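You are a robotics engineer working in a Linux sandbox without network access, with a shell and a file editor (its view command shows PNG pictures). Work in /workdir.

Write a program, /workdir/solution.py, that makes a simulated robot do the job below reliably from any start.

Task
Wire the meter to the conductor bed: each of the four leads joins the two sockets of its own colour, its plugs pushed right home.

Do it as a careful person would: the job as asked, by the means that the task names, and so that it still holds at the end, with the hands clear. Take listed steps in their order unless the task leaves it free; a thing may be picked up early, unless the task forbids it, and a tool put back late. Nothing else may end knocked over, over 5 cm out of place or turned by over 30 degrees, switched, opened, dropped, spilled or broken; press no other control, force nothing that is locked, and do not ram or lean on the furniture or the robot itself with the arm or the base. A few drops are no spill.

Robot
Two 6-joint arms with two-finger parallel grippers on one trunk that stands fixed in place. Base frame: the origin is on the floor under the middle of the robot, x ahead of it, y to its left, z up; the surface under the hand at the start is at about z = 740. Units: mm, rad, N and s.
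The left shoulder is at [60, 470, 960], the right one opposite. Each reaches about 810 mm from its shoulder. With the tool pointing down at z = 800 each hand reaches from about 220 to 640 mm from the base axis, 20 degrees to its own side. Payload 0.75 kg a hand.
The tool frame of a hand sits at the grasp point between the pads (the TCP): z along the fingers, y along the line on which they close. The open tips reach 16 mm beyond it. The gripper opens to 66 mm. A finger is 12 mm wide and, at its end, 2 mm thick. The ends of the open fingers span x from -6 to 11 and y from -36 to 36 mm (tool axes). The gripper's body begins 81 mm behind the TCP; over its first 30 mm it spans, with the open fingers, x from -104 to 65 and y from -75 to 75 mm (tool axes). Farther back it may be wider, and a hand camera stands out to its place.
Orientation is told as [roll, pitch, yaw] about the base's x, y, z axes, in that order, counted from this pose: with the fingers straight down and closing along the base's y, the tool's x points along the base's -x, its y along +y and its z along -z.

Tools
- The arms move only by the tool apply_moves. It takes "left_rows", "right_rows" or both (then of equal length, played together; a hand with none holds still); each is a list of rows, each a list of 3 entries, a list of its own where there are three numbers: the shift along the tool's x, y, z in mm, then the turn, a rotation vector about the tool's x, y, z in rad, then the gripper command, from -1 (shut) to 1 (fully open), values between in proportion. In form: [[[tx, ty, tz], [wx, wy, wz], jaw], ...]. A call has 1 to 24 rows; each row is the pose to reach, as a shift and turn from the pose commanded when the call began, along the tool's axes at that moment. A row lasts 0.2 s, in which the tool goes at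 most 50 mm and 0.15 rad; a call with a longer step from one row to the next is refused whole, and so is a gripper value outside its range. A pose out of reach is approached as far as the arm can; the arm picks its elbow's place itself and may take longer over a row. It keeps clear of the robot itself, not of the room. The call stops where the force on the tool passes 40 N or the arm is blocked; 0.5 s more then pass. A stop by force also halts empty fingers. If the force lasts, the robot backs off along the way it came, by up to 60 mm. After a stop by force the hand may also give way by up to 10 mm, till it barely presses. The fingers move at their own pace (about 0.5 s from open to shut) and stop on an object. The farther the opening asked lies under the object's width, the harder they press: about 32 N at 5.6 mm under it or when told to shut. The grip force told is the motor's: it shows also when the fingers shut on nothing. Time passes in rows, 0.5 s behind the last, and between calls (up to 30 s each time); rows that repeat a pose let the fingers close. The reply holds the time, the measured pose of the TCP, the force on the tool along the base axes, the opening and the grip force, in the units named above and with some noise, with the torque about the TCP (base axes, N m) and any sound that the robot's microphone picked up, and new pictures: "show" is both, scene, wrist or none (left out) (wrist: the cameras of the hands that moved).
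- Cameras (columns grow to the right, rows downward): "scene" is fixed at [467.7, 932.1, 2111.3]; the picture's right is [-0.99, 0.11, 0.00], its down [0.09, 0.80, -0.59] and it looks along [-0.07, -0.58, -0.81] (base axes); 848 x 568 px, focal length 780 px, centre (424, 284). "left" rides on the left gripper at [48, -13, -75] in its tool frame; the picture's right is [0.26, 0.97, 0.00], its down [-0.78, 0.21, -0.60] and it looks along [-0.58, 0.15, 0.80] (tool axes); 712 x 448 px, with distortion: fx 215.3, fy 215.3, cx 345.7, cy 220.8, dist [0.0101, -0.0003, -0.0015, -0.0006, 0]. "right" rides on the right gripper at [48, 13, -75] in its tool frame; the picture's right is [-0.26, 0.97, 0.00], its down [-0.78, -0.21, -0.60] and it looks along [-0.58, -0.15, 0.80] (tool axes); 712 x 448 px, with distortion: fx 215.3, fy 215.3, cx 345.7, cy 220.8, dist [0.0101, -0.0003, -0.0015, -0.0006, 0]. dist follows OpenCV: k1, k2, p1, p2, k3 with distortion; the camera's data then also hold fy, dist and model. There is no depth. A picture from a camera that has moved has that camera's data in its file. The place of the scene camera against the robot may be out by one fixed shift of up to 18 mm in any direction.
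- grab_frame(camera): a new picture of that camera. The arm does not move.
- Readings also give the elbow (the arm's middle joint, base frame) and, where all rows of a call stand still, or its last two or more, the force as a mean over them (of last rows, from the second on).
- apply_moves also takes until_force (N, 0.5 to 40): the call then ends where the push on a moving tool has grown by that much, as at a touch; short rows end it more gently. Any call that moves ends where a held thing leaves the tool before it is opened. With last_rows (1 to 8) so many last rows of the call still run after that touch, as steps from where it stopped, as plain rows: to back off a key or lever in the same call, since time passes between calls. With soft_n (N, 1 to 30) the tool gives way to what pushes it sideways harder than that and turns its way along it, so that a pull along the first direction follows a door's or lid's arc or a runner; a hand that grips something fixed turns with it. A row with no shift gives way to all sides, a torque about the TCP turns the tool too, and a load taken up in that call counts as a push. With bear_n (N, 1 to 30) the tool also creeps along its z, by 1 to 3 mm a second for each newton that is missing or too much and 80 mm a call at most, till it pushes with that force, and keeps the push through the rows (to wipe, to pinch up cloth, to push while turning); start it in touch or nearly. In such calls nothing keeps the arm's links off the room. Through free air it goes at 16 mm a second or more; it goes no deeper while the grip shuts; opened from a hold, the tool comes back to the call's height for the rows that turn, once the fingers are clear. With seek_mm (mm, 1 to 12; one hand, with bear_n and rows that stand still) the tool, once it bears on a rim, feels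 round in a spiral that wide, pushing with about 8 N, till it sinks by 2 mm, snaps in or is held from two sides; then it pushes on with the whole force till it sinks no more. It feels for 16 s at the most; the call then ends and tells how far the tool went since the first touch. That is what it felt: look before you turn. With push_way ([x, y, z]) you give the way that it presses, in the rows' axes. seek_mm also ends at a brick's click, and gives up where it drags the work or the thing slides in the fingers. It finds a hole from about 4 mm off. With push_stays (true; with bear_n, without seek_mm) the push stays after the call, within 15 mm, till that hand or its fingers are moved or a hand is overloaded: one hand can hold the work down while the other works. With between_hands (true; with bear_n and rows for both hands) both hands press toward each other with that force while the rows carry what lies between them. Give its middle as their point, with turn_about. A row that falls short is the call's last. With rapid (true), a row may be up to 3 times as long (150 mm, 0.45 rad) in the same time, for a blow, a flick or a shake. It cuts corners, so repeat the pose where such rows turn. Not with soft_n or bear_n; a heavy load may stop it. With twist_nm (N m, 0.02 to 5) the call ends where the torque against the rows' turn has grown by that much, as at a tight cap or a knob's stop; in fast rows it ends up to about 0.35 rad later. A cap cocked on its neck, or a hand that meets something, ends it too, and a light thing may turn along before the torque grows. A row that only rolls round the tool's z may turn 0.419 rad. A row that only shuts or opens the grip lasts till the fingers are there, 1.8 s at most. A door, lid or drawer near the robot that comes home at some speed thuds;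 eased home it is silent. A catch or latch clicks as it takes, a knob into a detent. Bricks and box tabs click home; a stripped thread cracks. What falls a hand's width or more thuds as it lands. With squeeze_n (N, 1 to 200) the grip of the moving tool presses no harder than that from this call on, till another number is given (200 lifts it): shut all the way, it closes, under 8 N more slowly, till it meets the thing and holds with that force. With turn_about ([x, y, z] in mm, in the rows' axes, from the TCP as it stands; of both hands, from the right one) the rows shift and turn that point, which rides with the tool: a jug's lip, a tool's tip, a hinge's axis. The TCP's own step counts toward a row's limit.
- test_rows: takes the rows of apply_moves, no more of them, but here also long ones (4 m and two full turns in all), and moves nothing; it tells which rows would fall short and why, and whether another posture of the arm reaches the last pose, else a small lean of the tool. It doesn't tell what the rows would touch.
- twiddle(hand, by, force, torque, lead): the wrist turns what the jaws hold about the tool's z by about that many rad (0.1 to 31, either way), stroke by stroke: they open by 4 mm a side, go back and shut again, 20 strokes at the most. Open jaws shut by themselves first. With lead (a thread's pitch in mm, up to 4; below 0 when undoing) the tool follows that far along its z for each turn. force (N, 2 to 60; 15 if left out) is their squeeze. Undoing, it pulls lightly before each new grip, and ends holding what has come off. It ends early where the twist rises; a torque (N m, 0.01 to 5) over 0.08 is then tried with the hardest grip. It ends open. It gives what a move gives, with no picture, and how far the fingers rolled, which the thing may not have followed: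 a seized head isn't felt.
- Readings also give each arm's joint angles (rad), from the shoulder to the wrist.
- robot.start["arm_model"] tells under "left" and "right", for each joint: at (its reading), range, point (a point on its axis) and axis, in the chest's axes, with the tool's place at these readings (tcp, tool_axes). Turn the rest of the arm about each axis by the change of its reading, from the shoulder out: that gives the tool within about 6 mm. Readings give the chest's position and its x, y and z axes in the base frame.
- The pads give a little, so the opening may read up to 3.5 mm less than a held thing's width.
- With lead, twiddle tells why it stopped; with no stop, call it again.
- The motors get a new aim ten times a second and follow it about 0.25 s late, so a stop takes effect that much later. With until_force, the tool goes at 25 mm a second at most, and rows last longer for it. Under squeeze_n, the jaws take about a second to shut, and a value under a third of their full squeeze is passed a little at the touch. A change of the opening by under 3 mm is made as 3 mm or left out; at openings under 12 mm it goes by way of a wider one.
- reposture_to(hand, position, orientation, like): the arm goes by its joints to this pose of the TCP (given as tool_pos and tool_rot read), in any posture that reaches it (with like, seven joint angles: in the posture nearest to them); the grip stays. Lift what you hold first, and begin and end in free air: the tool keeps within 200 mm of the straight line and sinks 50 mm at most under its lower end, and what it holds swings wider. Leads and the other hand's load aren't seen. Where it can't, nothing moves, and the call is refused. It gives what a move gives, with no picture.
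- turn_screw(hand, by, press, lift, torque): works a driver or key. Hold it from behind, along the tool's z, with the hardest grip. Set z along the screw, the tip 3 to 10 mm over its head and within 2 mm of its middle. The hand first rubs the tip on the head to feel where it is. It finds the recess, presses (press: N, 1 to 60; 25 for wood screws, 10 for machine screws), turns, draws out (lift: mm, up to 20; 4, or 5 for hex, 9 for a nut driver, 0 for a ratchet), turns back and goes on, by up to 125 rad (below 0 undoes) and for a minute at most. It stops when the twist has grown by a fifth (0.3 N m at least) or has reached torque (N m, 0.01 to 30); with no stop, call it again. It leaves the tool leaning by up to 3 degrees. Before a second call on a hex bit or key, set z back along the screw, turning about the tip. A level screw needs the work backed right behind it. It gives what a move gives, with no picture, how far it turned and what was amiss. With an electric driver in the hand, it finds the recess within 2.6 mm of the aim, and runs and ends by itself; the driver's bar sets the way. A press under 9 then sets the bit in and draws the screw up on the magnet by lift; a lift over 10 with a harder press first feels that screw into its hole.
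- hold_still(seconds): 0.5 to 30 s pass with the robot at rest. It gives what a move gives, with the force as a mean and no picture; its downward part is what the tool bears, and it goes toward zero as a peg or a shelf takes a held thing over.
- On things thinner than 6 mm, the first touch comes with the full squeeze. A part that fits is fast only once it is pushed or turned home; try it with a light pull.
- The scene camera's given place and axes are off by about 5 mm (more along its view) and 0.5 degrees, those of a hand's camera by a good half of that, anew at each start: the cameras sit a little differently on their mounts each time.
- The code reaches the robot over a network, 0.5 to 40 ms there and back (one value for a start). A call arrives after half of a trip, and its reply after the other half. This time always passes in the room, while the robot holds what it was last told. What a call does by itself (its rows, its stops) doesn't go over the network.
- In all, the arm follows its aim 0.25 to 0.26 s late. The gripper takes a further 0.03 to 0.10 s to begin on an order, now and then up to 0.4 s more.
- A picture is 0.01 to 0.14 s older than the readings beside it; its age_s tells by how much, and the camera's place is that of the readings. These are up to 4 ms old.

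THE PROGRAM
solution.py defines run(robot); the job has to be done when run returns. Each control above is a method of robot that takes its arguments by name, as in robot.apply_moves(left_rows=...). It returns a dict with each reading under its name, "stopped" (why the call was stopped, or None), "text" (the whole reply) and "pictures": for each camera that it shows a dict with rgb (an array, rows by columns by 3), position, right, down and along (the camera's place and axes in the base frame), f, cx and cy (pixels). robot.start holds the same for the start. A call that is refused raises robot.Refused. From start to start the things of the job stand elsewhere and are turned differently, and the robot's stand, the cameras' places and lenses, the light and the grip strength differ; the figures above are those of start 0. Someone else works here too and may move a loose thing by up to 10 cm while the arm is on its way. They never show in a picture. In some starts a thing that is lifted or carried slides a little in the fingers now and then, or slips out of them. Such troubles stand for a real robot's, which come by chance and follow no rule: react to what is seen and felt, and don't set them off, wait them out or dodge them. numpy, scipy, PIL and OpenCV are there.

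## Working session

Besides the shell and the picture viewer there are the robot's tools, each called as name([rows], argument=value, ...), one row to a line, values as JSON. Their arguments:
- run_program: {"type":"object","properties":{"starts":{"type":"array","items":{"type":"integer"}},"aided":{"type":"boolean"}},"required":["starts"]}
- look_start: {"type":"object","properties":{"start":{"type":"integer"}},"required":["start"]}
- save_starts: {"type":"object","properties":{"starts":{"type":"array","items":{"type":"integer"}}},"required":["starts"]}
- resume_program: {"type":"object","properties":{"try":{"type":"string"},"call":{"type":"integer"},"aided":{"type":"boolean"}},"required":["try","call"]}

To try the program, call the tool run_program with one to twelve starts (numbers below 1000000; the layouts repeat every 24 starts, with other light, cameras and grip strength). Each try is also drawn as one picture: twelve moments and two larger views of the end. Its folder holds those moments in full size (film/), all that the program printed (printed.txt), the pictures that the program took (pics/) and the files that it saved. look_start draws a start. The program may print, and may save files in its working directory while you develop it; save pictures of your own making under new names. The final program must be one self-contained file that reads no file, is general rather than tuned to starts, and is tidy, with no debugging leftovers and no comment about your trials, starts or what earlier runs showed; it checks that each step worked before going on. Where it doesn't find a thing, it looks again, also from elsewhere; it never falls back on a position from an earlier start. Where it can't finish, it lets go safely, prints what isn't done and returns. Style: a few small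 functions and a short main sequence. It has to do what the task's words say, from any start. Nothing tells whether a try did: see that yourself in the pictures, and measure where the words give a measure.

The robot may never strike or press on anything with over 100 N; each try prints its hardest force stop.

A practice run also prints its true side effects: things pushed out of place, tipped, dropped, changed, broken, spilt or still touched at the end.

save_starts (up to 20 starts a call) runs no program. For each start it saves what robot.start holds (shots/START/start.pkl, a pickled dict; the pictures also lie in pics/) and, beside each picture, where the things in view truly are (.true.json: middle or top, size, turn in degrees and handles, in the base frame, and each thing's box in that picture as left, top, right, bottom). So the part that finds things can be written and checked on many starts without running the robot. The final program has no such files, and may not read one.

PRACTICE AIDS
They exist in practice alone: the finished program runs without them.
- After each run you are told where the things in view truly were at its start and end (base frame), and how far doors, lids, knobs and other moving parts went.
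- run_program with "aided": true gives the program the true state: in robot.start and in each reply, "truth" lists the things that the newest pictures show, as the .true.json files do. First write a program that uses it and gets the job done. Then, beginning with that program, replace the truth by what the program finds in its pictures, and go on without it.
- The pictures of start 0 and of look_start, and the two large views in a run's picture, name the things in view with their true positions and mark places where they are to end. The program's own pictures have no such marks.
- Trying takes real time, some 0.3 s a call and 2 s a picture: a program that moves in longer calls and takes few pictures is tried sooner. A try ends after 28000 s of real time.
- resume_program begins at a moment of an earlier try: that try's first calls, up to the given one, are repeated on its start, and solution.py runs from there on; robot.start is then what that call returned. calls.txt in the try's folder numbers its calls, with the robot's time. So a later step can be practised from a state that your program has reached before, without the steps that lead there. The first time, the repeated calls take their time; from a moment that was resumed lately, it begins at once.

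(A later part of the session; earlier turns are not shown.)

```bash
cd /workdir && wc -l dev/main.py && sed -n 1,420p dev/main.py
```

```text
1285 dev/main.py
"""Wire the meter to the conductor bed: every lead joins the two sockets of its own colour.

Sockets and plugs are found with the hand cameras by fitting their outlines. A plug is taken from the
table, lined up with its socket as seen between the fingers, eased in, pressed home and checked.
"""
from contextlib import contextmanager, suppress
from dataclasses import dataclass

import cv2
import numpy as np
from scipy import ndimage
from scipy.optimize import least_squares
from scipy.spatial.transform import Rotation

COLOURS = ("blue", "black", "red", "yellow")
UP = np.array([0.0, 0.0, 1.0])
DOWN = np.diag([-1.0, 1.0, -1.0])
TABLE = 740.0
PLATE_X, PLATE_Z = 180.0, 830.0  # front and top of the robot's own base plate
CASE_HEIGHT, LOOP_HEIGHT = 105.0, 130.0  # how high the meter and the loops of the cords may stand

# Plug: pin length, and radius against the distance behind its shoulder. Socket: the coloured ring's radii.
PIN, BARREL = 16.0, 6.2
PROFILE = ([0.0, 29.0, 32.0, 43.0], [BARREL, BARREL, 4.1, 2.6])
RING_OUTER, RING_INNER = 11.1, 5.05
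CORD, SLACK = 2.0, 330.0  # a cord's radius, and how far a free end may safely be drawn from the plugged one

# One finger in tool axes, y counted from its pad: corners of its hull, and the edges that its camera sees.
FINGER = np.array([(-1.5, 0, 16), (7.5, 0, 16), (7.5, 2, 16), (-17.7, 4.8, -24), (17, 18, -24), (-30, 7.5, -48),
                   (27, 5.5, -46), (25, 26, -46), (-30, 36, -60), (20, 26, -66), (-30, 7, -80)])
FINGER_EDGES = np.array([[(-17.7, 4.8, -24), (-1.5, 0, 16)], [(0, 0, 16), (6, 0, 16)],
                         [(7.4, 4.3, 16), (11.1, 13.8, -4)]])
PALM = np.array([(-35, 75, -81), (35, 75, -81), (-104, 30, -81), (65, 30, -81)])

# The grip: the fingers lean towards the pin, so that their knuckles stay clear of the socket's panel.
LEAN = np.radians(22)
GRIP = np.array([0.9, 0.0, 11.8])
BEHIND, TIGHT = 17.0, 4.0  # how far behind its shoulder a plug is gripped, and the least room that the hand needs
THICK, AJAR, OPEN, WIDE = 12.6, 17.0, 26.0, 66.0  # openings; from the first on, more than a plug is in the grip

# The six moving joints: their places in the readings, their friction (rad) and their give (rad per N mm).
JOINTS = [0, 1, 3, 4, 5, 6]
FRICTION = np.array([2.0, 15.0, 8.0, 3.0, 4.5, 4.0]) / 1000
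GIVE = 1 / np.array([80e3, 280e3, 350e3, 90e3, 110e3, 100e3])
SWING = 9200.0  # the most torque asked of the first joint; with more the arm counts as blocked
import pickle  #DBG
np.set_printoptions(precision=2, suppress=True, linewidth=220)  #DBG
LIMIT = 1500  #DBG
DBG = dict(file=None, n=0, arm=None)  #DBG
def log(*a):  #DBG
    DBG["file"] = DBG["file"] or open("log.txt", "w")  #DBG
    print(f"{DBG['arm'].reply['time']:.0f}" if DBG["arm"] else "", *a, file=DBG["file"], flush=True)  #DBG
def truth(arm, colour, near):  #DBG
    t = [(t["centre"], t["tilt"], t.get("yaw")) for t in arm.reply.get("truth", []) if t["name"].startswith(colour) and "plug" in t["name"]]  #DBG
    return min(t, key=lambda t: np.linalg.norm(t[0] - near)) if t else ""  #DBG


class Setback(Exception):
    """A step did not work out."""


class Hemmed(Setback):
    """The plug that comes with this lies where it cannot be gripped cleanly."""


@dataclass(eq=False)
class Thing:
    """A plug (at its shoulder, way of its pin) or a socket (at its mouth, way into it)."""
    colour: str
    at: np.ndarray
    way: np.ndarray
    score: float = 1.0  # how well its picture matches
    crowded: float = 0.0
    gap: float = None  # of a socket: how far its plug seems to stand out; None while it is empty
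    snapped: bool = False
    home: bool = False


# ---------------------------------------------------------------- geometry

def unit(v):
    return v / np.linalg.norm(v, axis=-1, keepdims=True)


def turn(v):
    return Rotation.from_rotvec(v).as_matrix()


def turn_of(R):
    return Rotation.from_matrix(R).as_rotvec()


def heading(yaw, pitch=0.0):
    return np.array([np.cos(yaw) * np.cos(pitch), np.sin(yaw) * np.cos(pitch), np.sin(pitch)])


def angles(way):
    return np.arctan2(way[1], way[0]), np.arcsin(way[2])


def lattice(*ranges):
    return np.stack(np.meshgrid(*ranges, indexing="ij"), -1).reshape(-1, len(ranges)).astype(float)


def around(size, step):
    return np.arange(-(size // step), size // step + 1) * step


def hand_axes(yaw, lean=0.0, roll=0.0):
    """Tool axes for a level pin of this yaw: the fingers lean towards the pin and are rolled about it."""
    return Rotation.from_euler("yxz", [-lean, roll, yaw]).as_matrix() @ DOWN


def pin_way(lean):
    return np.array([-np.cos(lean), 0.0, np.sin(lean)])


def both_sides(points):
    return np.r_[points, points * [1, -1, 1]]


def lookup(image, uv):
    return ndimage.map_coordinates(image, [uv[..., 1], uv[..., 0]], float, order=1)


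# ---------------------------------------------------------------- pictures

class View:
    """A hand camera's picture with its place, its colours and the part that the fingers leave free."""

    def __init__(self, picture, p, R, width, offset, skew):
        self.p, self.R, self.width = p, R, width
        self.eye = p + (picture["position"] - p) @ skew - R @ offset
        self.axes = Rotation.from_matrix([picture[k] for k in ("right", "down", "along")]).as_matrix() @ skew
        self.focal = np.array([picture["f"], picture.get("fy", picture["f"])])
        self.centre = np.array([picture["cx"], picture["cy"]])
        self.dist = picture.get("dist", np.zeros(5))
        self.rgb = np.asarray(picture["rgb"])
        free = np.ones(self.rgb.shape[:2], np.uint8)
        for finger in np.split(both_sides(FINGER + [0, width / 2, 0]), 2):
            cv2.fillConvexPoly(free, cv2.convexHull(self.project(p + finger @ R.T).round().astype(np.int32)), 0)
        self.free = cv2.erode(free, np.ones((5, 5)), borderValue=0)
        self.white = self.table_colour()
        self.mask = {colour: np.int8((200 * mask - 100) * self.free) for colour, mask in self.masks().items()}
        self.lasts = []  #DBG

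    def table_colour(self):
        uv = self.project(lattice(np.arange(230, 500, 4), around(500, 4), [TABLE]))
        uv = uv[lookup(self.free, uv) > 0.5].astype(int)
        seen = self.rgb[uv[:, 1], uv[:, 0]] if len(uv) > 20 else self.rgb[self.free > 0]
        return np.median(seen[seen.sum(1) >= 0.75 * np.percentile(seen.sum(1), 95)], 0) + 1e-3

    def tones(self):
        """Red, green and blue against the table's colour."""
        return np.array([self.rgb[..., k] / white for k, white in enumerate(self.white)], np.float32)

    def tint(self, colour):
        """An image that is high where the colour is."""
        red, green, blue = self.tones()
        if colour == "black":
            return -np.minimum(np.max([red, green, 0.7 * blue], 0), 0.7)
        return {"blue": blue - 1.3 * red, "red": red - green, "yellow": green - blue}[colour]

    def masks(self):
        red, green, blue = tones = self.tones()
        scale = 0.35 * np.maximum(tones.max(0), 0.3)
        masks = {colour: np.clip(self.tint(colour) / scale - 0.65, 0, 1) for colour in COLOURS if colour != "black"}
        light = np.max([red, green, 0.7 * blue], 0)
        shade = light / cv2.morphologyEx(light + 0.01, cv2.MORPH_CLOSE, np.ones((55, 55)))
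        return masks | {"black": np.clip((0.68 - shade) / 0.25, 0, 1) * (1 - np.max(list(masks.values()), 0))}

    def project(self, points):
        ahead = (points - self.eye) @ self.axes.T
        x, y = np.moveaxis(np.clip(ahead[..., :2] / np.maximum(ahead[..., 2:], 1e-3), -4, 4), -1, 0)
        r = np.minimum(x * x + y * y, 9)
        k1, k2, p1, p2, k3 = self.dist
        gain = 1 + r * (k1 + r * (k2 + r * k3))
        return np.stack([x * gain + 2 * p1 * x * y + p2 * (r + 2 * x * x),
                         y * gain + 2 * p2 * x * y + p1 * (r + 2 * y * y)], -1) * self.focal + self.centre

    def shows(self, colour, points):
        """Per point: 0.5 where the colour shows, -0.5 where it does not, 0 where the point is hidden."""
        return lookup(self.mask[colour], self.project(points)) / 200

    def match(self, colour, inside, outside):
        return self.shows(colour, inside).mean(-1) - self.shows(colour, outside).mean(-1)


def find_edges(image, uv, along, reach):
    """Where the image falls most steeply across an outline: the places, the normals and the steepness."""
    normal = along[:, ::-1] * [-1, 1]
    steps = around(reach + 3, 0.25)
    line = uv[:, None] + steps[:, None] * normal[:, None]
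    cut = sum(lookup(image, line + k * along[:, None]) for k in (-1, 0, 1)) / 3
    fall = -4 * ndimage.gaussian_filter1d(cut, 3, axis=1, order=1)
    best = np.argmax(fall[:, 12:-12], 1) + 12
    before, peak, after = (fall[np.arange(len(uv)), best + k] for k in (-1, 0, 1))
    shift = steps[best] + 0.125 * np.clip((before - after) / np.minimum(before - 2 * peak + after, -1e-6), -2, 2)
    return uv + shift[:, None] * normal, normal, peak


def fit(view, image, outline, start, spread, reaches, prior=None, masked=True):
    """Adjust the parameters of an outline to the picture; gives them and the share of the outline that fits."""
    x = np.array(start, float)
    prior = x.copy() if prior is None else prior
    for reach in reaches:
        points, ways = outline(x)
        uv = view.project(points)
        along = unit(view.project(points + 0.1 * ways) - uv + 1e-9)
        found, normal, steep = find_edges(image, uv, along, reach)
        seen = (np.minimum(lookup(view.free, found), lookup(view.free, uv)) > 0.9) | (not masked)
        if seen.sum() < 8:
            return x, 0.0
        used = seen & (steep > max(0.015, 0.25 * np.percentile(steep[seen], 80)))

        def misses(x):
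            return ((view.project(outline(x)[0]) - found) * normal).sum(1)[used]

        def residuals(x):
            miss = misses(x)
            return np.r_[miss / (1 + (5 * miss / reach) ** 2) ** 0.25, 0.4 * (x - prior) / spread]

        x = least_squares(residuals, x, x_scale=spread, max_nfev=12).x
    view.lasts.append((view.project(outline(x)[0]), found, used, 0))  #DBG
    return x, (abs(misses(x)) < 0.8).sum() / max(seen.sum(), 0.5 * len(seen))


def finger_outline(view, offset):
    first, last = FINGER_EDGES[:, 0], FINGER_EDGES[:, 1]
    points = np.linspace(first, last, 11)[1:-1].reshape(-1, 3) + [0, view.width / 2, 0]
    ways = np.tile(unit(last - first), (9, 1))
    return view.p + (both_sides(points) + offset) @ view.R.T, np.r_[-ways, ways * [1, -1, 1]] @ view.R.T


def plug_outline(eye, at, way):
    """Points and directions of a plug's silhouette: the rim of its shoulder, then its sides from there on."""
    side = unit(np.cross(way, eye - at))
    front = np.cross(side, way)
    ahead = (eye - at) @ way
    arc = np.radians(np.linspace(-50, 50, 9))[:, None]
    rim = at + BARREL * (np.sin(arc) * side - np.sign(ahead) * np.cos(arc) * front)
    rim_ways = np.sin(arc) * front + np.sign(ahead) * np.cos(arc) * side
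    back = np.repeat(np.r_[np.linspace(2.5, 27.5, 12), 29.8, 31, np.linspace(34, 41, 5)], 2)[:, None]
    sign = np.resize([-1, 1], back.shape)
    radius = np.interp(back, *PROFILE)
    slope = (radius - np.interp(back + 0.1, *PROFILE)) / 0.1
    cos = np.clip((radius + slope * (ahead + back)) / ((eye - at) @ front), -0.95, 0.95)
    out = cos * front + sign * np.sqrt(1 - cos ** 2) * side
    return np.r_[rim, at - back * way + radius * out], np.r_[rim_ways, sign * (way + slope * out)]


def circle(at, way, radius, degrees):
    side = unit(np.cross(UP, way))
    arc = np.radians(degrees)[:, None]
    out = np.cos(arc) * side + np.sin(arc) * np.cross(way, side)
    return at + radius * out, np.cross(out, way)


def ring_outline(at, way, swell):
    outer, outer_ways = circle(at, way, RING_OUTER + swell, np.arange(0, 360, 10))
    inner, inner_ways = circle(at, way, RING_INNER - swell, np.arange(0, 360, 20))
    return np.r_[outer, inner], np.r_[outer_ways, -inner_ways]


def plug_marks(view, at, way, marks):
    """Points given as (ahead of the shoulder, beside the axis), for many poses of a plug at once."""
    way = np.broadcast_to(way, at.shape)
    return at[:, None] + np.asarray(marks) @ np.stack([way, unit(np.cross(way, view.eye - at))], 1)


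def plug_match(view, colour, at, way):
    inside = np.r_[lattice((-3, -10, -17, -24), (-4, 0, 4)), lattice((-33, -38, -43, -48), [0])]
    outside = np.r_[lattice((-3, -13, -23), (-10, 10)), lattice((-37, -44), (-7, 7)), lattice((9, 14, 20), (-4, 4))]
    return view.match(colour, plug_marks(view, at, way, inside), plug_marks(view, at, way, outside))


def overlaid(view, plug, height=0):
    """The share of a plug's barrel, or of the air above it, that shows the colour of another lead."""
    barrel = plug_marks(view, plug.at[None] + height * UP, plug.way, lattice(np.arange(-28, 0, 2), (-3, 0, 3)))
    return sum((view.shows(colour, barrel) > 0.1).mean() for colour in COLOURS if colour != plug.colour)


def crowding(view, plug, radius=BARREL):
    """How much is in the way of a grip: up to 0.5 for things beside the plug, up to 1 more for a cord across it."""
    sides = np.arange(radius + 5, 18, 3)
    beside = plug_marks(view, plug.at[None], plug.way, lattice(around(12, 2) - BEHIND, np.r_[-sides, sides]))
    taken = sum((view.shows(colour, beside) > 0.1).mean() for colour in COLOURS)
    return min(0.5, 2.5 * (taken + overlaid(view, plug, 15))) + min(1, 8 * overlaid(view, plug))


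def fit_lying(view, colour, middle, way):
    """Fit a plug whose barrel lies about here; gives it with a merit that also counts a cord at the right end."""
    tint = view.tint(colour)
    if colour == "black":
        tint = -0.35 * np.log(0.02 - tint)  # sets the plug off against its own shadow
    x, quality = fit(view, tint, lambda x: plug_outline(view.eye, x[:3], heading(*x[3:])),
                     [*middle + 15 * way, *angles(way)], [15, 15, 15, 0.5, 0.05], (6, 4, 2, 2))
    plug = Thing(colour, x[:3], heading(*x[3:]), score=quality)
    ends = [plug.at + np.outer(np.arange(*span), plug.way) for span in ((-54, -34, 3), (5, 28, 3))]
    return quality + 0.4 * view.match(colour, *ends), plug


def lying_plugs(view, colour, spots):
    """The plugs of a colour that lie on the table at any of the spots."""
    spots = spots[view.shows(colour, spots[:, None] + lattice((-2.5, 2.5), (-2.5, 2.5), [0])).mean(1) > 0.2]
    ways = [heading(yaw) for yaw in np.arange(0, 2 * np.pi, np.pi / 16)]
    scores = np.array([plug_match(view, colour, spots + 15 * way, way) for way in ways])
    rays, plugs = unit(spots - view.eye), []
    while len(spots) and scores.max() > 0.65:
        w, k = np.unravel_index(scores.argmax(), scores.shape)
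        offsets, distance = spots - spots[k], np.linalg.norm(spots[k] - view.eye)
        same = (abs(offsets @ ways[w]) < 25) & (abs(offsets @ np.cross(UP, ways[w])) < 8)
        fits = []
        for nearer in (0, 18, -15) if distance < 200 else [0]:
            if all(merit < 1.05 for merit, _ in fits):
                fits += [fit_lying(view, colour, spots[j] - nearer * rays[j], ways[i])
                         for i, j in ((w, k), (w - 16, np.argmax(same * scores[w - 16])))]
        merit, plug = max(fits, key=lambda found: found[0])
        if merit > 0.7 and plug.score > 0.5 and abs(plug.at[2] - spots[k, 2]) < 8 + 0.12 * distance:
            plug.dbg = np.array([plug.score, scores.max(), crowding(view, plug), merit])  #DBG
            plug.score, plug.crowded = min(merit / 1.3, scores.max()), crowding(view, plug)
            plugs.append(plug)
            axis = plug.at - np.outer(np.arange(0, 50, 4), plug.way) - view.eye
            same |= (np.linalg.norm(np.cross(rays[:, None], axis), axis=2) < 7).any(1) & (merit > 0.9)
        scores[:, same] = 0
    return plugs


def cord_pieces(view, colour, spots):
    """Straight pieces of a cord at any of the spots, each as the plug that would be gripped in the same way."""
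    spots = spots - (BARREL - CORD) * UP
    spots = spots[view.shows(colour, spots) > 0]
    ways = [heading(yaw) for yaw in np.arange(0, np.pi, np.pi / 24)]
    lines = [lattice(around(15, 3), sides) for sides in ((-0.7, 0.7), (-7, -4.5), (4.5, 7))]
    shown = np.array([[view.shows(colour, plug_marks(view, spots, way, line)).mean(1) for way in ways]
                      for line in lines])
    scores, pieces = shown[0] - shown[1:].max(0), []
    while len(spots) and scores.max() > 0.52:
        w, k = np.unravel_index(scores.argmax(), scores.shape)
        for way in (ways[w], -ways[w]):
            pieces.append(Thing(colour, spots[k] + BEHIND * way + (BARREL - CORD) * UP, way))
            pieces[-1].crowded = crowding(view, pieces[-1], CORD)
            pieces[-1].dbg = np.array([scores.max(), pieces[-1].crowded])  #DBG
        scores[:, np.linalg.norm(spots - spots[k], axis=1) < 10] = 0
    return pieces


def find_rings(view, colour, spots, way, doubt=0.1):
    """The empty sockets of a colour at any of the spots, the clearest first."""
    marks = [circle(0, way, radius, np.arange(0, 360, step))[0] for radius, step in ((8, 30), (14.5, 30), (3.5, 90))]
    spots = spots[view.shows(colour, spots[:, None] + marks[0][::3]).max(1) > 0]
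    scores = view.match(colour, spots[:, None] + marks[0], spots[:, None] + np.vstack(marks[1:]))
    while len(spots) and scores.max() > 0.35:
        best = spots[scores.argmax()]
        x, quality = fit(view, view.tint(colour), lambda x: ring_outline(x[:3], heading(*x[3:5]), x[5]),
                         [*best, *angles(way), 0], [15, 15, 15, doubt, doubt, 0.3], (4, 3, 2))
        view.ring = np.array([quality, scores.max(), x[5]])  #DBG
        if quality > 0.7:
            yield Thing(colour, x[:3], heading(*x[3:5]), score=quality)
        scores[np.linalg.norm(np.cross(spots - best, unit(best - view.eye)), axis=1) < 15] = 0


def held_plug(view, colour):
    """The plug between the fingers in tool axes, or None."""
    def pose(x):
        way = pin_way(LEAN + x[3]) + [0, x[4], 0]
        return GRIP + x[0] * way + [0, x[1], -x[2]], way

    def seen_pose(x):
        at, way = pose(x)
        return view.p + view.R @ at, view.R @ way

    starts = lattice(np.arange(2, 32, 2), [0], np.arange(-4, 9, 2), np.radians(around(45, 5)), [0])
    at, way = np.array([seen_pose(x) for x in starts]).transpose(1, 0, 2)
    scores = plug_match(view, colour, at, way)
    if scores.max() < 0.45:
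        return None
    usual = np.array([BEHIND, 0, 0, 0, 0])
    fits = [fit(view, view.tint(colour), lambda x: plug_outline(view.eye, *seen_pose(x)), start,
                [8, 1, 2, 0.15, 0.03], (5, 3, 2, 2), usual) for start in (usual, starts[scores.argmax()])]
    x, quality = max(fits, key=lambda found: found[1] - 0.3 * abs(found[0][3]))
    view.held = np.r_[x, quality, scores.max()]  #DBG
    return Thing(colour, *pose(x)) if quality > 0.6 else None


def seated_plug(view, socket):
    """A socket as it shows with its plug in it, or None."""
    def outline(x):
        way = heading(*x[3:5])
        points, ways = plug_outline(view.eye, x[:3], way)
        arc, arc_ways = circle(x[:3] + x[5] * way, way, RING_OUTER, np.arange(-10, 191, 10))
        return np.r_[points[19:], arc], np.r_[ways[19:], arc_ways]

    spots = socket.at + lattice(np.arange(-16, 9, 2), around(16, 2), around(16, 4))
    scores = plug_match(view, socket.colour, spots, socket.way)
    if scores.max() < 0.5:
        return None
    x = spots[scores.argmax()]
    for _ in range(2):
        x, quality = max((fit(view, view.tint(socket.colour), outline, [*x[:3], *angles(socket.way), gap],
                              [15, 15, 15, 0.03, 0.02, 5], (6, 4, 2, 2)) for gap in (0, 7)), key=lambda found: found[1])
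    view.seated = np.r_[x, quality, scores.max()]  #DBG
    mouth = x[:3] + x[5] * heading(*x[3:5])
    if quality < 0.75 or not -4 < x[5] < PIN or np.linalg.norm(mouth - socket.at) > 22:
        return None
    return Thing(socket.colour, mouth, socket.way, gap=x[5])


# ---------------------------------------------------------------- arms

class Arm:
    """One arm. Its joints sag and stick, so each is aimed beyond the angle at which it is to stop."""

    def __init__(self, robot, side):
        self.robot, self.side, self.sign = robot, side, 1 if side == "left" else -1
        model, chest = robot.start["arm_model"][side], np.array(robot.start["chest position"])
        self.zero, self.range, self.axes = (np.array(model[key])[JOINTS] for key in ("at", "range", "axis"))
        self.axes = unit(self.axes)
        self.points = np.array(model["point"])[JOINTS] + chest
        self.tcp = np.array(model["tcp"]) + chest
```

```bash
cd /workdir && sed -n 420,860p dev/main.py
```

```text
        self.tcp = np.array(model["tcp"]) + chest
        self.tool = Rotation.from_matrix(np.transpose(model["tool_axes"])).as_matrix()
        self.offset, self.skew = np.zeros(3), np.eye(3)  # how the camera's place and the hand's axes are misread
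        self.snapped, self.tugs = False, []
        self.note(robot.start)
        self.aim = self.q - 0.6 * self.lag(self.q)
        self.jaw, self.gentle, self.busy, self.other = WIDE, False, False, None

    def note(self, reply):
        self.reply = reply
        self.snapped |= "snap" in str(reply.get("heard"))
        self.p = np.array(reply[self.side + "_tool_pos"], float)
        R = Rotation.from_euler("xyz", reply[self.side + "_tool_rot"]).as_matrix() @ DOWN
        self.q = self.solve(self.p, R, np.array(reply[self.side + "_joint angles"])[JOINTS])[0]
        self.R, self.width = self.skew.T @ R, reply[self.side + "_width"]
        DBG["arm"] = self  #DBG
        if reply is not self.robot.start:  #DBG
            open("pics.txt", "a").write(f"{reply['time']} " * len(reply["pictures"]))  #DBG
            open("truth.txt", "a").write(repr((reply["time"], self.side, self.p.tolist(), [(t["name"][:3], t["centre"], t.get("corners")) for t in reply.get("truth", [])])) + "\n")  #DBG

    def pose(self, q):
        """Place, axes and Jacobian of the tool."""
        R, shift, axes, points = np.eye(3), np.zeros(3), [], []
        for step, axis, point in zip(turn(self.axes * (q - self.zero)[:, None]), self.axes, self.points):
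            axes.append(R @ axis)
            points.append(R @ point + shift)
            shift, R = R @ (point - step @ point) + shift, R @ step
        p = R @ self.tcp + shift
        return p, R @ self.tool, np.c_[np.cross(axes, p - np.array(points)), 200 * np.array(axes)].T

    def solve(self, p, R, q):
        for _ in range(25):
            at, axes, J = self.pose(q)
            miss = np.r_[p - at, 200 * turn_of(R @ axes.T)]
            if np.linalg.norm(miss) < 0.01:
                break
            step = np.linalg.solve(J.T @ J + np.eye(6), J.T @ miss)
            q = np.clip(q + step * min(1, 0.3 / abs(step).max()), *self.range.T)
        return q, np.linalg.norm(miss) < 1

    def route(self, q, p, R, step, swing):
        """Joint angles on the way to a pose: turning the way round that the wrist allows, and hopping over cords."""
        ends = []
        for at, axes in (self.pose(q)[:2], (p, R)):
            lean, roll, yaw = Rotation.from_matrix(axes @ DOWN).as_euler("yxz")
            ends.append(np.r_[at, (yaw + np.pi + self.sign * 0.8) % (2 * np.pi) - np.pi - self.sign * 0.8, -lean, roll])
        change = ends[1] - ends[0]
        count = int(max(np.linalg.norm(change[:3]) / step, np.linalg.norm(change[3:]) / swing)) + 1
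        poses, route = np.linspace(*ends, count + 1), []
        gone = np.linalg.norm(poses[:, :2] - ends[0][:2], axis=1)
        if gone[-1] > 80:
            hop = np.minimum(ends[0][2] + gone, ends[1][2] + gone[::-1])
            poses[:, 2] = np.maximum(poses[:, 2], np.minimum(hop, TABLE + LOOP_HEIGHT))
        for pose in poses[1:]:
            q, reached = self.solve(pose[:3], hand_axes(*pose[3:]), q)
            route.append(q)
        return route if reached else None

    def ease(self, p, R):
        """How freely the arm moves at a pose: 0 out of reach, 55 at best."""
        route = self.route(self.zero, p, self.skew @ R, 150, 0.6)
        if route is None or abs(route[-1][:, None] - self.range).min() < 0.08:
            return 0.0
        return min(55.0, np.linalg.svd(self.pose(route[-1])[2], compute_uv=False)[-1])

    def lag(self, q, way=0.0):
        stretch = np.linalg.norm((self.pose(q)[0] - self.points[0])[:2])
        return np.array([0, 0.027 + 5e-5 * (stretch - 450), 0, 0, 0, 0]) - way * FRICTION

    def send(self, aims, show="none", **options):
        """Play joint aims as rows, with the other arm out of the way; tells whether they ran to their end."""
        if self.other.busy:
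            self.other.park()
        self.busy, fine = True, [self.aim]
        for aim in aims:
            (p0, R0, _), (p, R, _) = self.pose(fine[-1]), self.pose(aim)
            size = max(np.linalg.norm(p - p0) / 40, 8 * np.linalg.norm(turn_of(R0.T @ R)),
                       4 * abs(aim - fine[-1]).max())
            fine += list(np.linspace(fine[-1], aim, int(size) + 2)[1:])
        for first in range(1, len(fine), 24):
            p0, R0, _ = self.pose(self.aim)
            batch = fine[first:first + 24]
            rows = [[(R0.T @ (p - p0)).tolist(), turn_of(R0.T @ R).tolist(), self.jaw / 33 - 1]
                    for p, R, _ in map(self.pose, batch)]
            last = first + 24 >= len(fine)
            try:
                self.note(self.robot.apply_moves(**{self.side + "_rows": rows}, **options,
                                                 show=show if last else "none"))
            except self.robot.Refused as refusal:
                raise Setback("the move was refused") from refusal
            self.aim = batch[-1]
            if self.reply["stopped"]:
                log("STOP", self.reply["stopped"], self.p)  #DBG
                self.aim = self.q - self.lag(self.q)
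                return False
        return True

    def go(self, p, R, step=24, show="none"):
        route = self.route(self.q, p, self.skew @ R, step, 0.1)
        if route is None:
            raise Setback("the place is out of reach")
        rest, aim, way, aims = self.q, self.aim, np.zeros(6), []
        for q in route:
            moves = (abs(q - rest) > 0.0012) | ((q - rest) * way > 0)
            way, rest = np.where(moves, np.sign(q - rest), way), np.where(moves, q, rest)
            aim = np.where(moves, q - self.lag(q, way), aim)
            aims.append(aim)
        if not self.send(aims + [aim], show):
            raise Setback("the move was stopped")
        self.aim = aim + 0.6 * np.clip(self.q - rest, -0.02, 0.02)

    def press(self, way, force, wiggle=0.0):
        """Load the joints so that the tool pushes with this force, wiggling in a figure of eight if asked."""
        J = self.pose(self.q)[2]
        rest = self.q - self.lag(self.q, np.clip(2000 * np.linalg.solve(J, np.r_[way, 0, 0, 0]), -1, 1))
        side, aims = np.cross(UP, way), []
        for phase in np.linspace(0, 2 * np.pi, 13 if wiggle else 1):
            load = force * way + wiggle * (0.5 * np.sin(2 * phase) * side - np.sin(phase) * UP)
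            torque = load @ J[:3, 0]
            load -= side * (torque - np.clip(torque, -SWING, SWING)) / (side @ J[:3, 0])
            aims.append(rest + GIVE * (load @ J[:3]))
        return self.send([*np.linspace(self.aim, aims[0], 4)[1:], *aims, aims[-1]])

    def relax(self):
        self.send([self.q - self.lag(self.q)] * 2)

    def grip(self, jaw, gentle=False):
        """Move the fingers. A gentle grip lets a cord slip through that is caught somewhere."""
        options = {} if gentle == self.gentle else {"squeeze_n": 10 if gentle else 200}
        self.jaw, self.gentle = jaw, gentle
        if not self.send([self.aim] * 3, **options):
            self.send([self.aim] * 3)

    def holds(self):
        return self.jaw == 0 and self.width > 8

    def view(self):
        width = self.width + 1.4 * self.holds()
        return View(self.reply["pictures"][self.side], self.p, self.R, width, self.offset, self.skew)

    def trim(self, ring, way):
        """Learn how the hand's axes are misread from a ring that is known to face this way; gives its place."""
        slant = turn(np.cross(way, ring.way))
        self.skew, self.R = self.skew @ slant, slant.T @ self.R
        return self.p + (ring.at - self.p) @ slant

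    def look(self, p, R, step=24):
        self.go(p, R, step, "wrist")
        return self.view()

    def overlook(self, p, R):
        """A view from high up. The fingers shut to clear it, but only there, where no cord can be between them."""
        if self.jaw:
            self.go(p, R)
            self.jaw = 0
            self.send([self.aim] * 3, "wrist")
            return self.view()
        return self.look(p, R)

    def park(self):
        if self.p[2] < TABLE + LOOP_HEIGHT:
            self.go(np.r_[np.clip(self.p[0] - 20, 260, 440), self.p[1], TABLE + LOOP_HEIGHT + 10], self.R)
        self.go(np.array([320, 340 * self.sign, TABLE + 220]), hand_axes(0, LEAN))
        self.busy = False

    def find_fingers(self):
        """Learn how the camera sits on its mount from where the open fingers show."""
        view = self.view()
        fits = [fit(view, view.tint("black"), lambda x: finger_outline(view, x), start, [10, 10, 10],
                    (20, 12, 6, 3, 2), np.zeros(3), masked=False) for start in ([0, 0, 0], [-5, 0, 6], [5, 0, -6])]
        self.offset = max(fits, key=lambda found: found[1])[0]


# ---------------------------------------------------------------- planning

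def nearest(things, at):
    return min(things, key=lambda thing: np.linalg.norm(thing.at - at))


def unfinished(sockets):
    return sorted({socket.colour for socket in sockets if socket.gap is None})


def started(plug, sockets):
    return any(socket.colour == plug.colour and socket.gap is not None for socket in sockets)


def before_panels(p, sockets, room):
    """The place nearest to p that leaves this room in front of the panels."""
    socket = nearest(sockets, p)
    p = p - max(0, room - (socket.at - p) @ socket.way) * socket.way
    return np.r_[max(p[0], PLATE_X + 65), p[1:]]


def roomy(arm, p, R, sockets, room):
    """A pose near a wanted one that keeps off the panels and is within the arm's reach."""
    p = before_panels(p, sockets, room)
    places = np.linspace(p, [340, 250 * arm.sign, p[2]], 16)
    return next((place for place in places if arm.ease(place, R) > 8), p), R


def clearance(p, R, sockets):
    """The least room between the open hand and the panels, the plugs in them and the robot's plate."""
    corners = np.r_[FINGER + [0, OPEN / 2, 0], PALM]
    points = p + both_sides(np.r_[corners, (corners + corners[2]) / 2]) @ R.T
    rooms = [np.maximum(points[:, 0] - PLATE_X, points[:, 2] - PLATE_Z)]
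    panel = nearest(sockets, p)
    rooms.append(np.maximum((panel.at - points) @ panel.way, points[:, 2] - TABLE - CASE_HEIGHT))
    for socket in sockets:
        if socket.gap is not None:
            for back in (10, 30, 50):
                rooms.append(np.linalg.norm(points - socket.at + back * socket.way, axis=1) - 12)
    return np.min(rooms)


def grip_pose(plug, lean, roll):
    """The tool pose in which the fingertips are just on the table on both sides of a lying plug."""
    R = hand_axes(angles(plug.way)[0], lean, roll)
    depth = (BARREL - (BARREL + 2) * abs(np.sin(roll))) / np.cos(roll)
    lowest = FINGER[1] if lean > 0 else FINGER[0]
    hold = np.array([FINGER[1, 0] / 2 + FINGER[0, 0] / 2, 0, 16])
    upward = np.array([-np.sin(lean), 0, -np.cos(lean)])
    hold = hold + ((lowest - hold) @ upward + depth) * upward
    return plug.at - BEHIND * plug.way - R @ hold, R


def plan_grip(arm, plug, sockets, most_roll=30):
    """The cost, lean and roll of the best grip on a lying plug; the cost is endless where there is none."""
    options = []
    for lean, roll in lattice(np.degrees([LEAN]).tolist() + [8, -8], around(most_roll, 10)):
        pose = grip_pose(plug, *np.radians([lean, roll]))
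        cost = abs(roll) + 2 * abs(np.degrees(LEAN) - lean) + 3 * max(0, 15 - clearance(*pose, sockets))
        options.append((cost, *np.radians([lean, roll])))
    best = (np.inf, LEAN, 0.0)
    for cost, lean, roll in sorted(options):
        if cost < best[0]:
            ease = arm.ease(*grip_pose(plug, lean, roll))
            best = min(best, (cost + max(0, 35 - ease) if ease > 12 else np.inf, lean, roll))
    return best


def plan_roll(arm, at, way):
    """The roll with which the arm best holds a plug in a pose, and the ease of it."""
    options = []
    for roll in np.radians(around(30, 10)):
        R = hand_axes(angles(way)[0], LEAN, roll)
        options.append((arm.ease(at - R @ (GRIP + BEHIND * pin_way(LEAN)), R) - 35 * abs(roll), roll))
    return max(options)


def lever(arm, socket):
    """How far beside the shoulder the push on a socket passes; from far across the arm cannot push hard."""
    return abs(np.cross(socket.at - arm.points[0], socket.way)[2])


def margin(plug, sockets):
    """How far a plug lies from the table's edge or from the panels, where it would be hard to get."""
    return min(plug.at[0] - PLATE_X, nearest(sockets, plug.at).at[0] + 35 - plug.at[0])


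def in_lane(thing, socket, length):
    """Whether a thing lies in front of a socket, where the cord from it comes down."""
    offset = socket.at - thing.at + BEHIND * thing.way
    return -20 < offset @ socket.way < length and abs(np.cross(offset, socket.way)[2]) < 38


def urgency(plug, plugs, sockets):
    """How soon a plug should be taken. Of a loose lead, the end that is left lying swings away from the other."""
    least = min(margin(other, sockets) for other in plugs if other.colour == plug.colour)
    if started(plug, sockets):
        return 40 - 0.3 * least
    return -0.3 * least - 2 * (margin(plug, sockets) - least)


def choose_socket(arm, plug, plugs, sockets):
    """The cost of the best socket that an arm can push a plug into, and the socket or None."""
    others = [other for other in plugs if other.colour != plug.colour or np.linalg.norm(other.at - plug.at) > 35]
    options = [(np.inf, None)]
    for socket in sockets:
        if socket.colour == plug.colour and socket.gap is None and lever(arm, socket) < 515:
            covered = {other.colour for other in others if in_lane(other, socket, 220)}
            cost = 70 * len(covered) - 35 * (plug.colour in covered) + 0.05 * np.linalg.norm(socket.at - plug.at)
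            if plan_roll(arm, socket.at, socket.way)[0] > 12:
                options.append((cost, socket))
    return min(options, key=lambda option: option[0])


def plan_job(arm, plug, plugs, sockets):
    """The costs of an arm's grip on a plug and of what follows, and the socket: None if it must change hands."""
    grip, lean, roll = plan_grip(arm, plug, sockets)
    cost, socket = choose_socket(arm, plug, plugs, sockets)
    if grip == np.inf:
        return 100, 150 + lever(arm, Thing(plug.colour, plug.at, heading(0))), socket
    if socket is None:
        cost = 60 + 200 * (not started(plug, sockets)) + choose_socket(arm.other, plug, plugs, sockets)[0]
    return grip, min(cost, 30) if clearance(*grip_pose(plug, lean, roll), sockets) < TIGHT else cost, socket


def tried(plug, attempts):
    """The arms that have taken on a plug at this place in vain."""
    return [arm for arm, other in attempts if other.colour == plug.colour and np.linalg.norm(other.at - plug.at) < 40]


def choose_job(arms, plugs, sockets, attempts):
    """The arm, plug and socket to take on next, or None. A hard grip is not put off, as it gets no easier."""
    jobs = []
    for plug in (plug for plug in plugs if plug.colour in unfinished(sockets)):
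        failed, options = tried(plug, attempts), []
        for arm in arms:
            grip, cost, socket = plan_job(arm, plug, plugs, sockets)
            cost += grip + 60 * failed.count(arm) + 0.1 * np.linalg.norm(plug.at[:2] - arm.points[0, :2])
            options.append((cost, grip, arm, socket))
        cost, grip, arm, socket = min(options, key=lambda option: option[0])
        cost += 60 * (plug.crowded + len(failed)) + 100 * (1 - plug.score) - urgency(plug, plugs, sockets)
        if len(failed) < 4 and cost < np.inf:
            jobs.append((cost - 0.75 * grip, arm, plug, socket))
    log("  jobs", [(round(j[0]), j[1].side[0], j[2].colour, j[2].at[:2].round(), j[3] and round(j[3].at[1])) for j in sorted(jobs, key=lambda j: j[0])[:8]])  #DBG
    return min(jobs, key=lambda job: job[0])[1:] if jobs else None


def clear_spot(views, sockets, near, sides):
    """A place for a plug between the edge and the panels and between two values of y, clear of what the views show."""
    front = nearest(sockets, near).at[0] - 114
    places = lattice(np.arange(290, max(front, 300), 10), np.arange(min(sides), max(sides) + 1, 10), [TABLE + BARREL])
    patch = lattice(around(60, 4), around(48, 4), [0])
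    weight = np.exp(-(patch[:, 0] / 40) ** 2 - (patch[:, 1] / 28) ** 2)
    taken = sum((view.shows(colour, places[:, None] + patch) > 0) @ weight for view in views for colour in COLOURS)
    return places[np.argmin(taken + 0.03 * np.linalg.norm(places - near, axis=1))]


# ---------------------------------------------------------------- looking

def inspect(arm, socket, empty=False):
    """Look at a socket from close by: note where it is, and whether its plug is missing or stands well out."""
    R = hand_axes(angles(socket.way)[0], LEAN, plan_roll(arm, socket.at, socket.way)[1])
    arm.jaw = WIDE
    for side, height in ((0, 40), (12, 55), (-12, 30)):
        p = socket.at - 55 * socket.way + [0, side, height]
        view = arm.look(np.r_[p[:2], max(p[2], TABLE + 70)], R)
        filled = None if empty else seated_plug(view, socket)
        spots = socket.at + lattice(around(20, 20), around(36, 2), around(36, 2))
        ring = None if filled else next(find_rings(view, socket.colour, spots, socket.way), None)
        log("inspect", arm.side, socket.colour, socket.at, "seated", getattr(view, "seated", None), "ring", ring and (ring.at, ring.way, view.ring), truth(arm, socket.colour, socket.at) if socket.gap is not None else "")  #DBG
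        if filled:
            socket.at, socket.gap = filled.at, filled.gap
        elif ring and ring.score > (0.75 if socket.gap is None else 0.9):
            socket.at, socket.gap = arm.trim(ring, socket.way), None
            socket.snapped = socket.home = False
        else:
            continue
        return True
    return False


def handiest(arms, socket):
    return min(arms, key=lambda arm: lever(arm, socket))


def spot_sockets(arm, p, sockets):
    """Look at the panels from a place, and add the sockets that are new and stand in line with the others."""
    view = arm.overlook(p, hand_axes(0, np.radians(40)))
    spots = lattice((450, 490, 530, 570), around(540, 2), np.arange(TABLE + 10, TABLE + 80, 2))
    rings = [ring for colour in COLOURS for ring in find_rings(view, colour, spots, heading(0))]
    log("rings", arm.side, [(r.colour, r.at.round()) for r in rings])  #DBG
    row = [thing.at for thing in sockets + rings if thing.colour != "black"]
    for ring in sorted(rings, key=lambda ring: -arm.sign * ring.at[1]) if len(row) > 1 else []:
        known = [socket.at for socket in sockets if socket.colour == ring.colour]
        new = len(known) < 2 and all(np.linalg.norm(at - ring.at) > 100 for at in known)
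        in_line = (abs(ring.at - np.median(row, 0))[[0, 2]] < 30).all()
        socket = Thing(ring.colour, ring.at, heading(0))
        if new and in_line and lever(arm, socket) < 515 and inspect(arm, socket, empty=True):
            sockets.append(socket)


def find_sockets(arms):
    """All sockets that can be found. They stand in one row, which tells the way into them."""
    sockets = []
    places = (370, 170, 160), (360, 330, 150), (360, 40, 140), (400, 240, 130), (320, 420, 150), (400, 100, 150)
    for x, y, z in places:
        for arm in arms:
            if len(sockets) < 2 * len(COLOURS):
                with suppress(Setback):
                    spot_sockets(arm, np.array([x, y * arm.sign, TABLE + z]), sockets)
    if len(sockets) > 4:
        x, y, _ = np.transpose([socket.at for socket in sockets])
        for socket in sockets:
            socket.way = heading(-np.arctan(np.polyfit(y, x, 1)[0]))
    log("sockets", [(s.colour, s.at.round()) for s in sockets], sockets[0].way)  #DBG
    return sockets


def survey(arm, sockets, wide=False):
    """Views of the arm's side of the table."""
    places = ((0, 320), (-130, 320), (-150, 20), (-20, 20), (-70, 180)) if wide else ((0, 120), (-125, 120))
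    front = min(420, min(socket.at[0] for socket in sockets) - 70)
    views = []
    for x, y in places if unfinished(sockets) else []:
        with suppress(Setback):
            p = np.array([max(front + x, 270), y * arm.sign, TABLE + 200])
            views.append(arm.overlook(p, hand_axes(0, np.radians(0 if x else 8))))
    return views


def loose_plugs(views, sockets):
    """The plugs that the views show lying on the table. One plug may come up several times."""
    spots = lattice(np.arange(PLATE_X, 580, 2), around(560, 2), [TABLE + BARREL])
    plugs = []
    for view in views:
        for plug in (plug for colour in unfinished(sockets) for plug in lying_plugs(view, colour, spots)):
            ray = unit(plug.at - view.eye)
            stuck = any(s.colour == plug.colour and s.gap is not None and plug.way @ s.way > 0.9 and
                        np.linalg.norm(np.cross(s.at - view.eye, ray)) < 40 for s in sockets)
            plug.at = view.eye + ray * (TABLE + BARREL - view.eye[2]) / ray[2]
            plug.way = heading(angles(plug.way)[0])
            if not stuck and plug.at[0] > PLATE_X and (margin(plug, sockets) > 75 or plug.score > 0.74):
                plugs.append(plug)
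    log("survey", [(p.colour, p.at[:2].round(), round(np.degrees(angles(p.way)[0])), p.dbg) for p in plugs])  #DBG
    return plugs


def free_pieces(view, colour, sockets, middle, size):
    """The pieces of a cord near a place that lie on the open table, not hanging from a socket."""
    spots = np.r_[middle[:2], TABLE + BARREL] + lattice(around(size, 1.5), around(size, 1.5), [0])
    spots = spots[(spots[:, 0] > PLATE_X + 30) & (spots[:, 0] < nearest(sockets, middle).at[0] - 20)]
    return [piece for piece in cord_pieces(view, colour, spots)
            if not any(s.colour == colour and s.gap is not None and in_lane(piece, s, 150) for s in sockets)]


def hidden_plug(views, colour, sockets):
    """Where a plug that does not show is likely to be: beyond where its cord runs off the open table."""
    pieces = [piece for view in views for piece in free_pieces(view, colour, sockets, view.p, 200)]
    if not pieces:
        return None
    piece = min(pieces, key=lambda piece: margin(piece, sockets))
    log("hidden", colour, piece.at, piece.way, len(pieces))  #DBG
    return Thing(colour, piece.at + 70 * piece.way, piece.way, score=0.0)


def find_again(view, plug, span, find=lying_plugs):
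    """The plug or piece of cord in a view that agrees best with one seen before, or None."""
    spots = plug.at - BEHIND * plug.way + lattice(around(span, 2), around(span, 2), [0])
```

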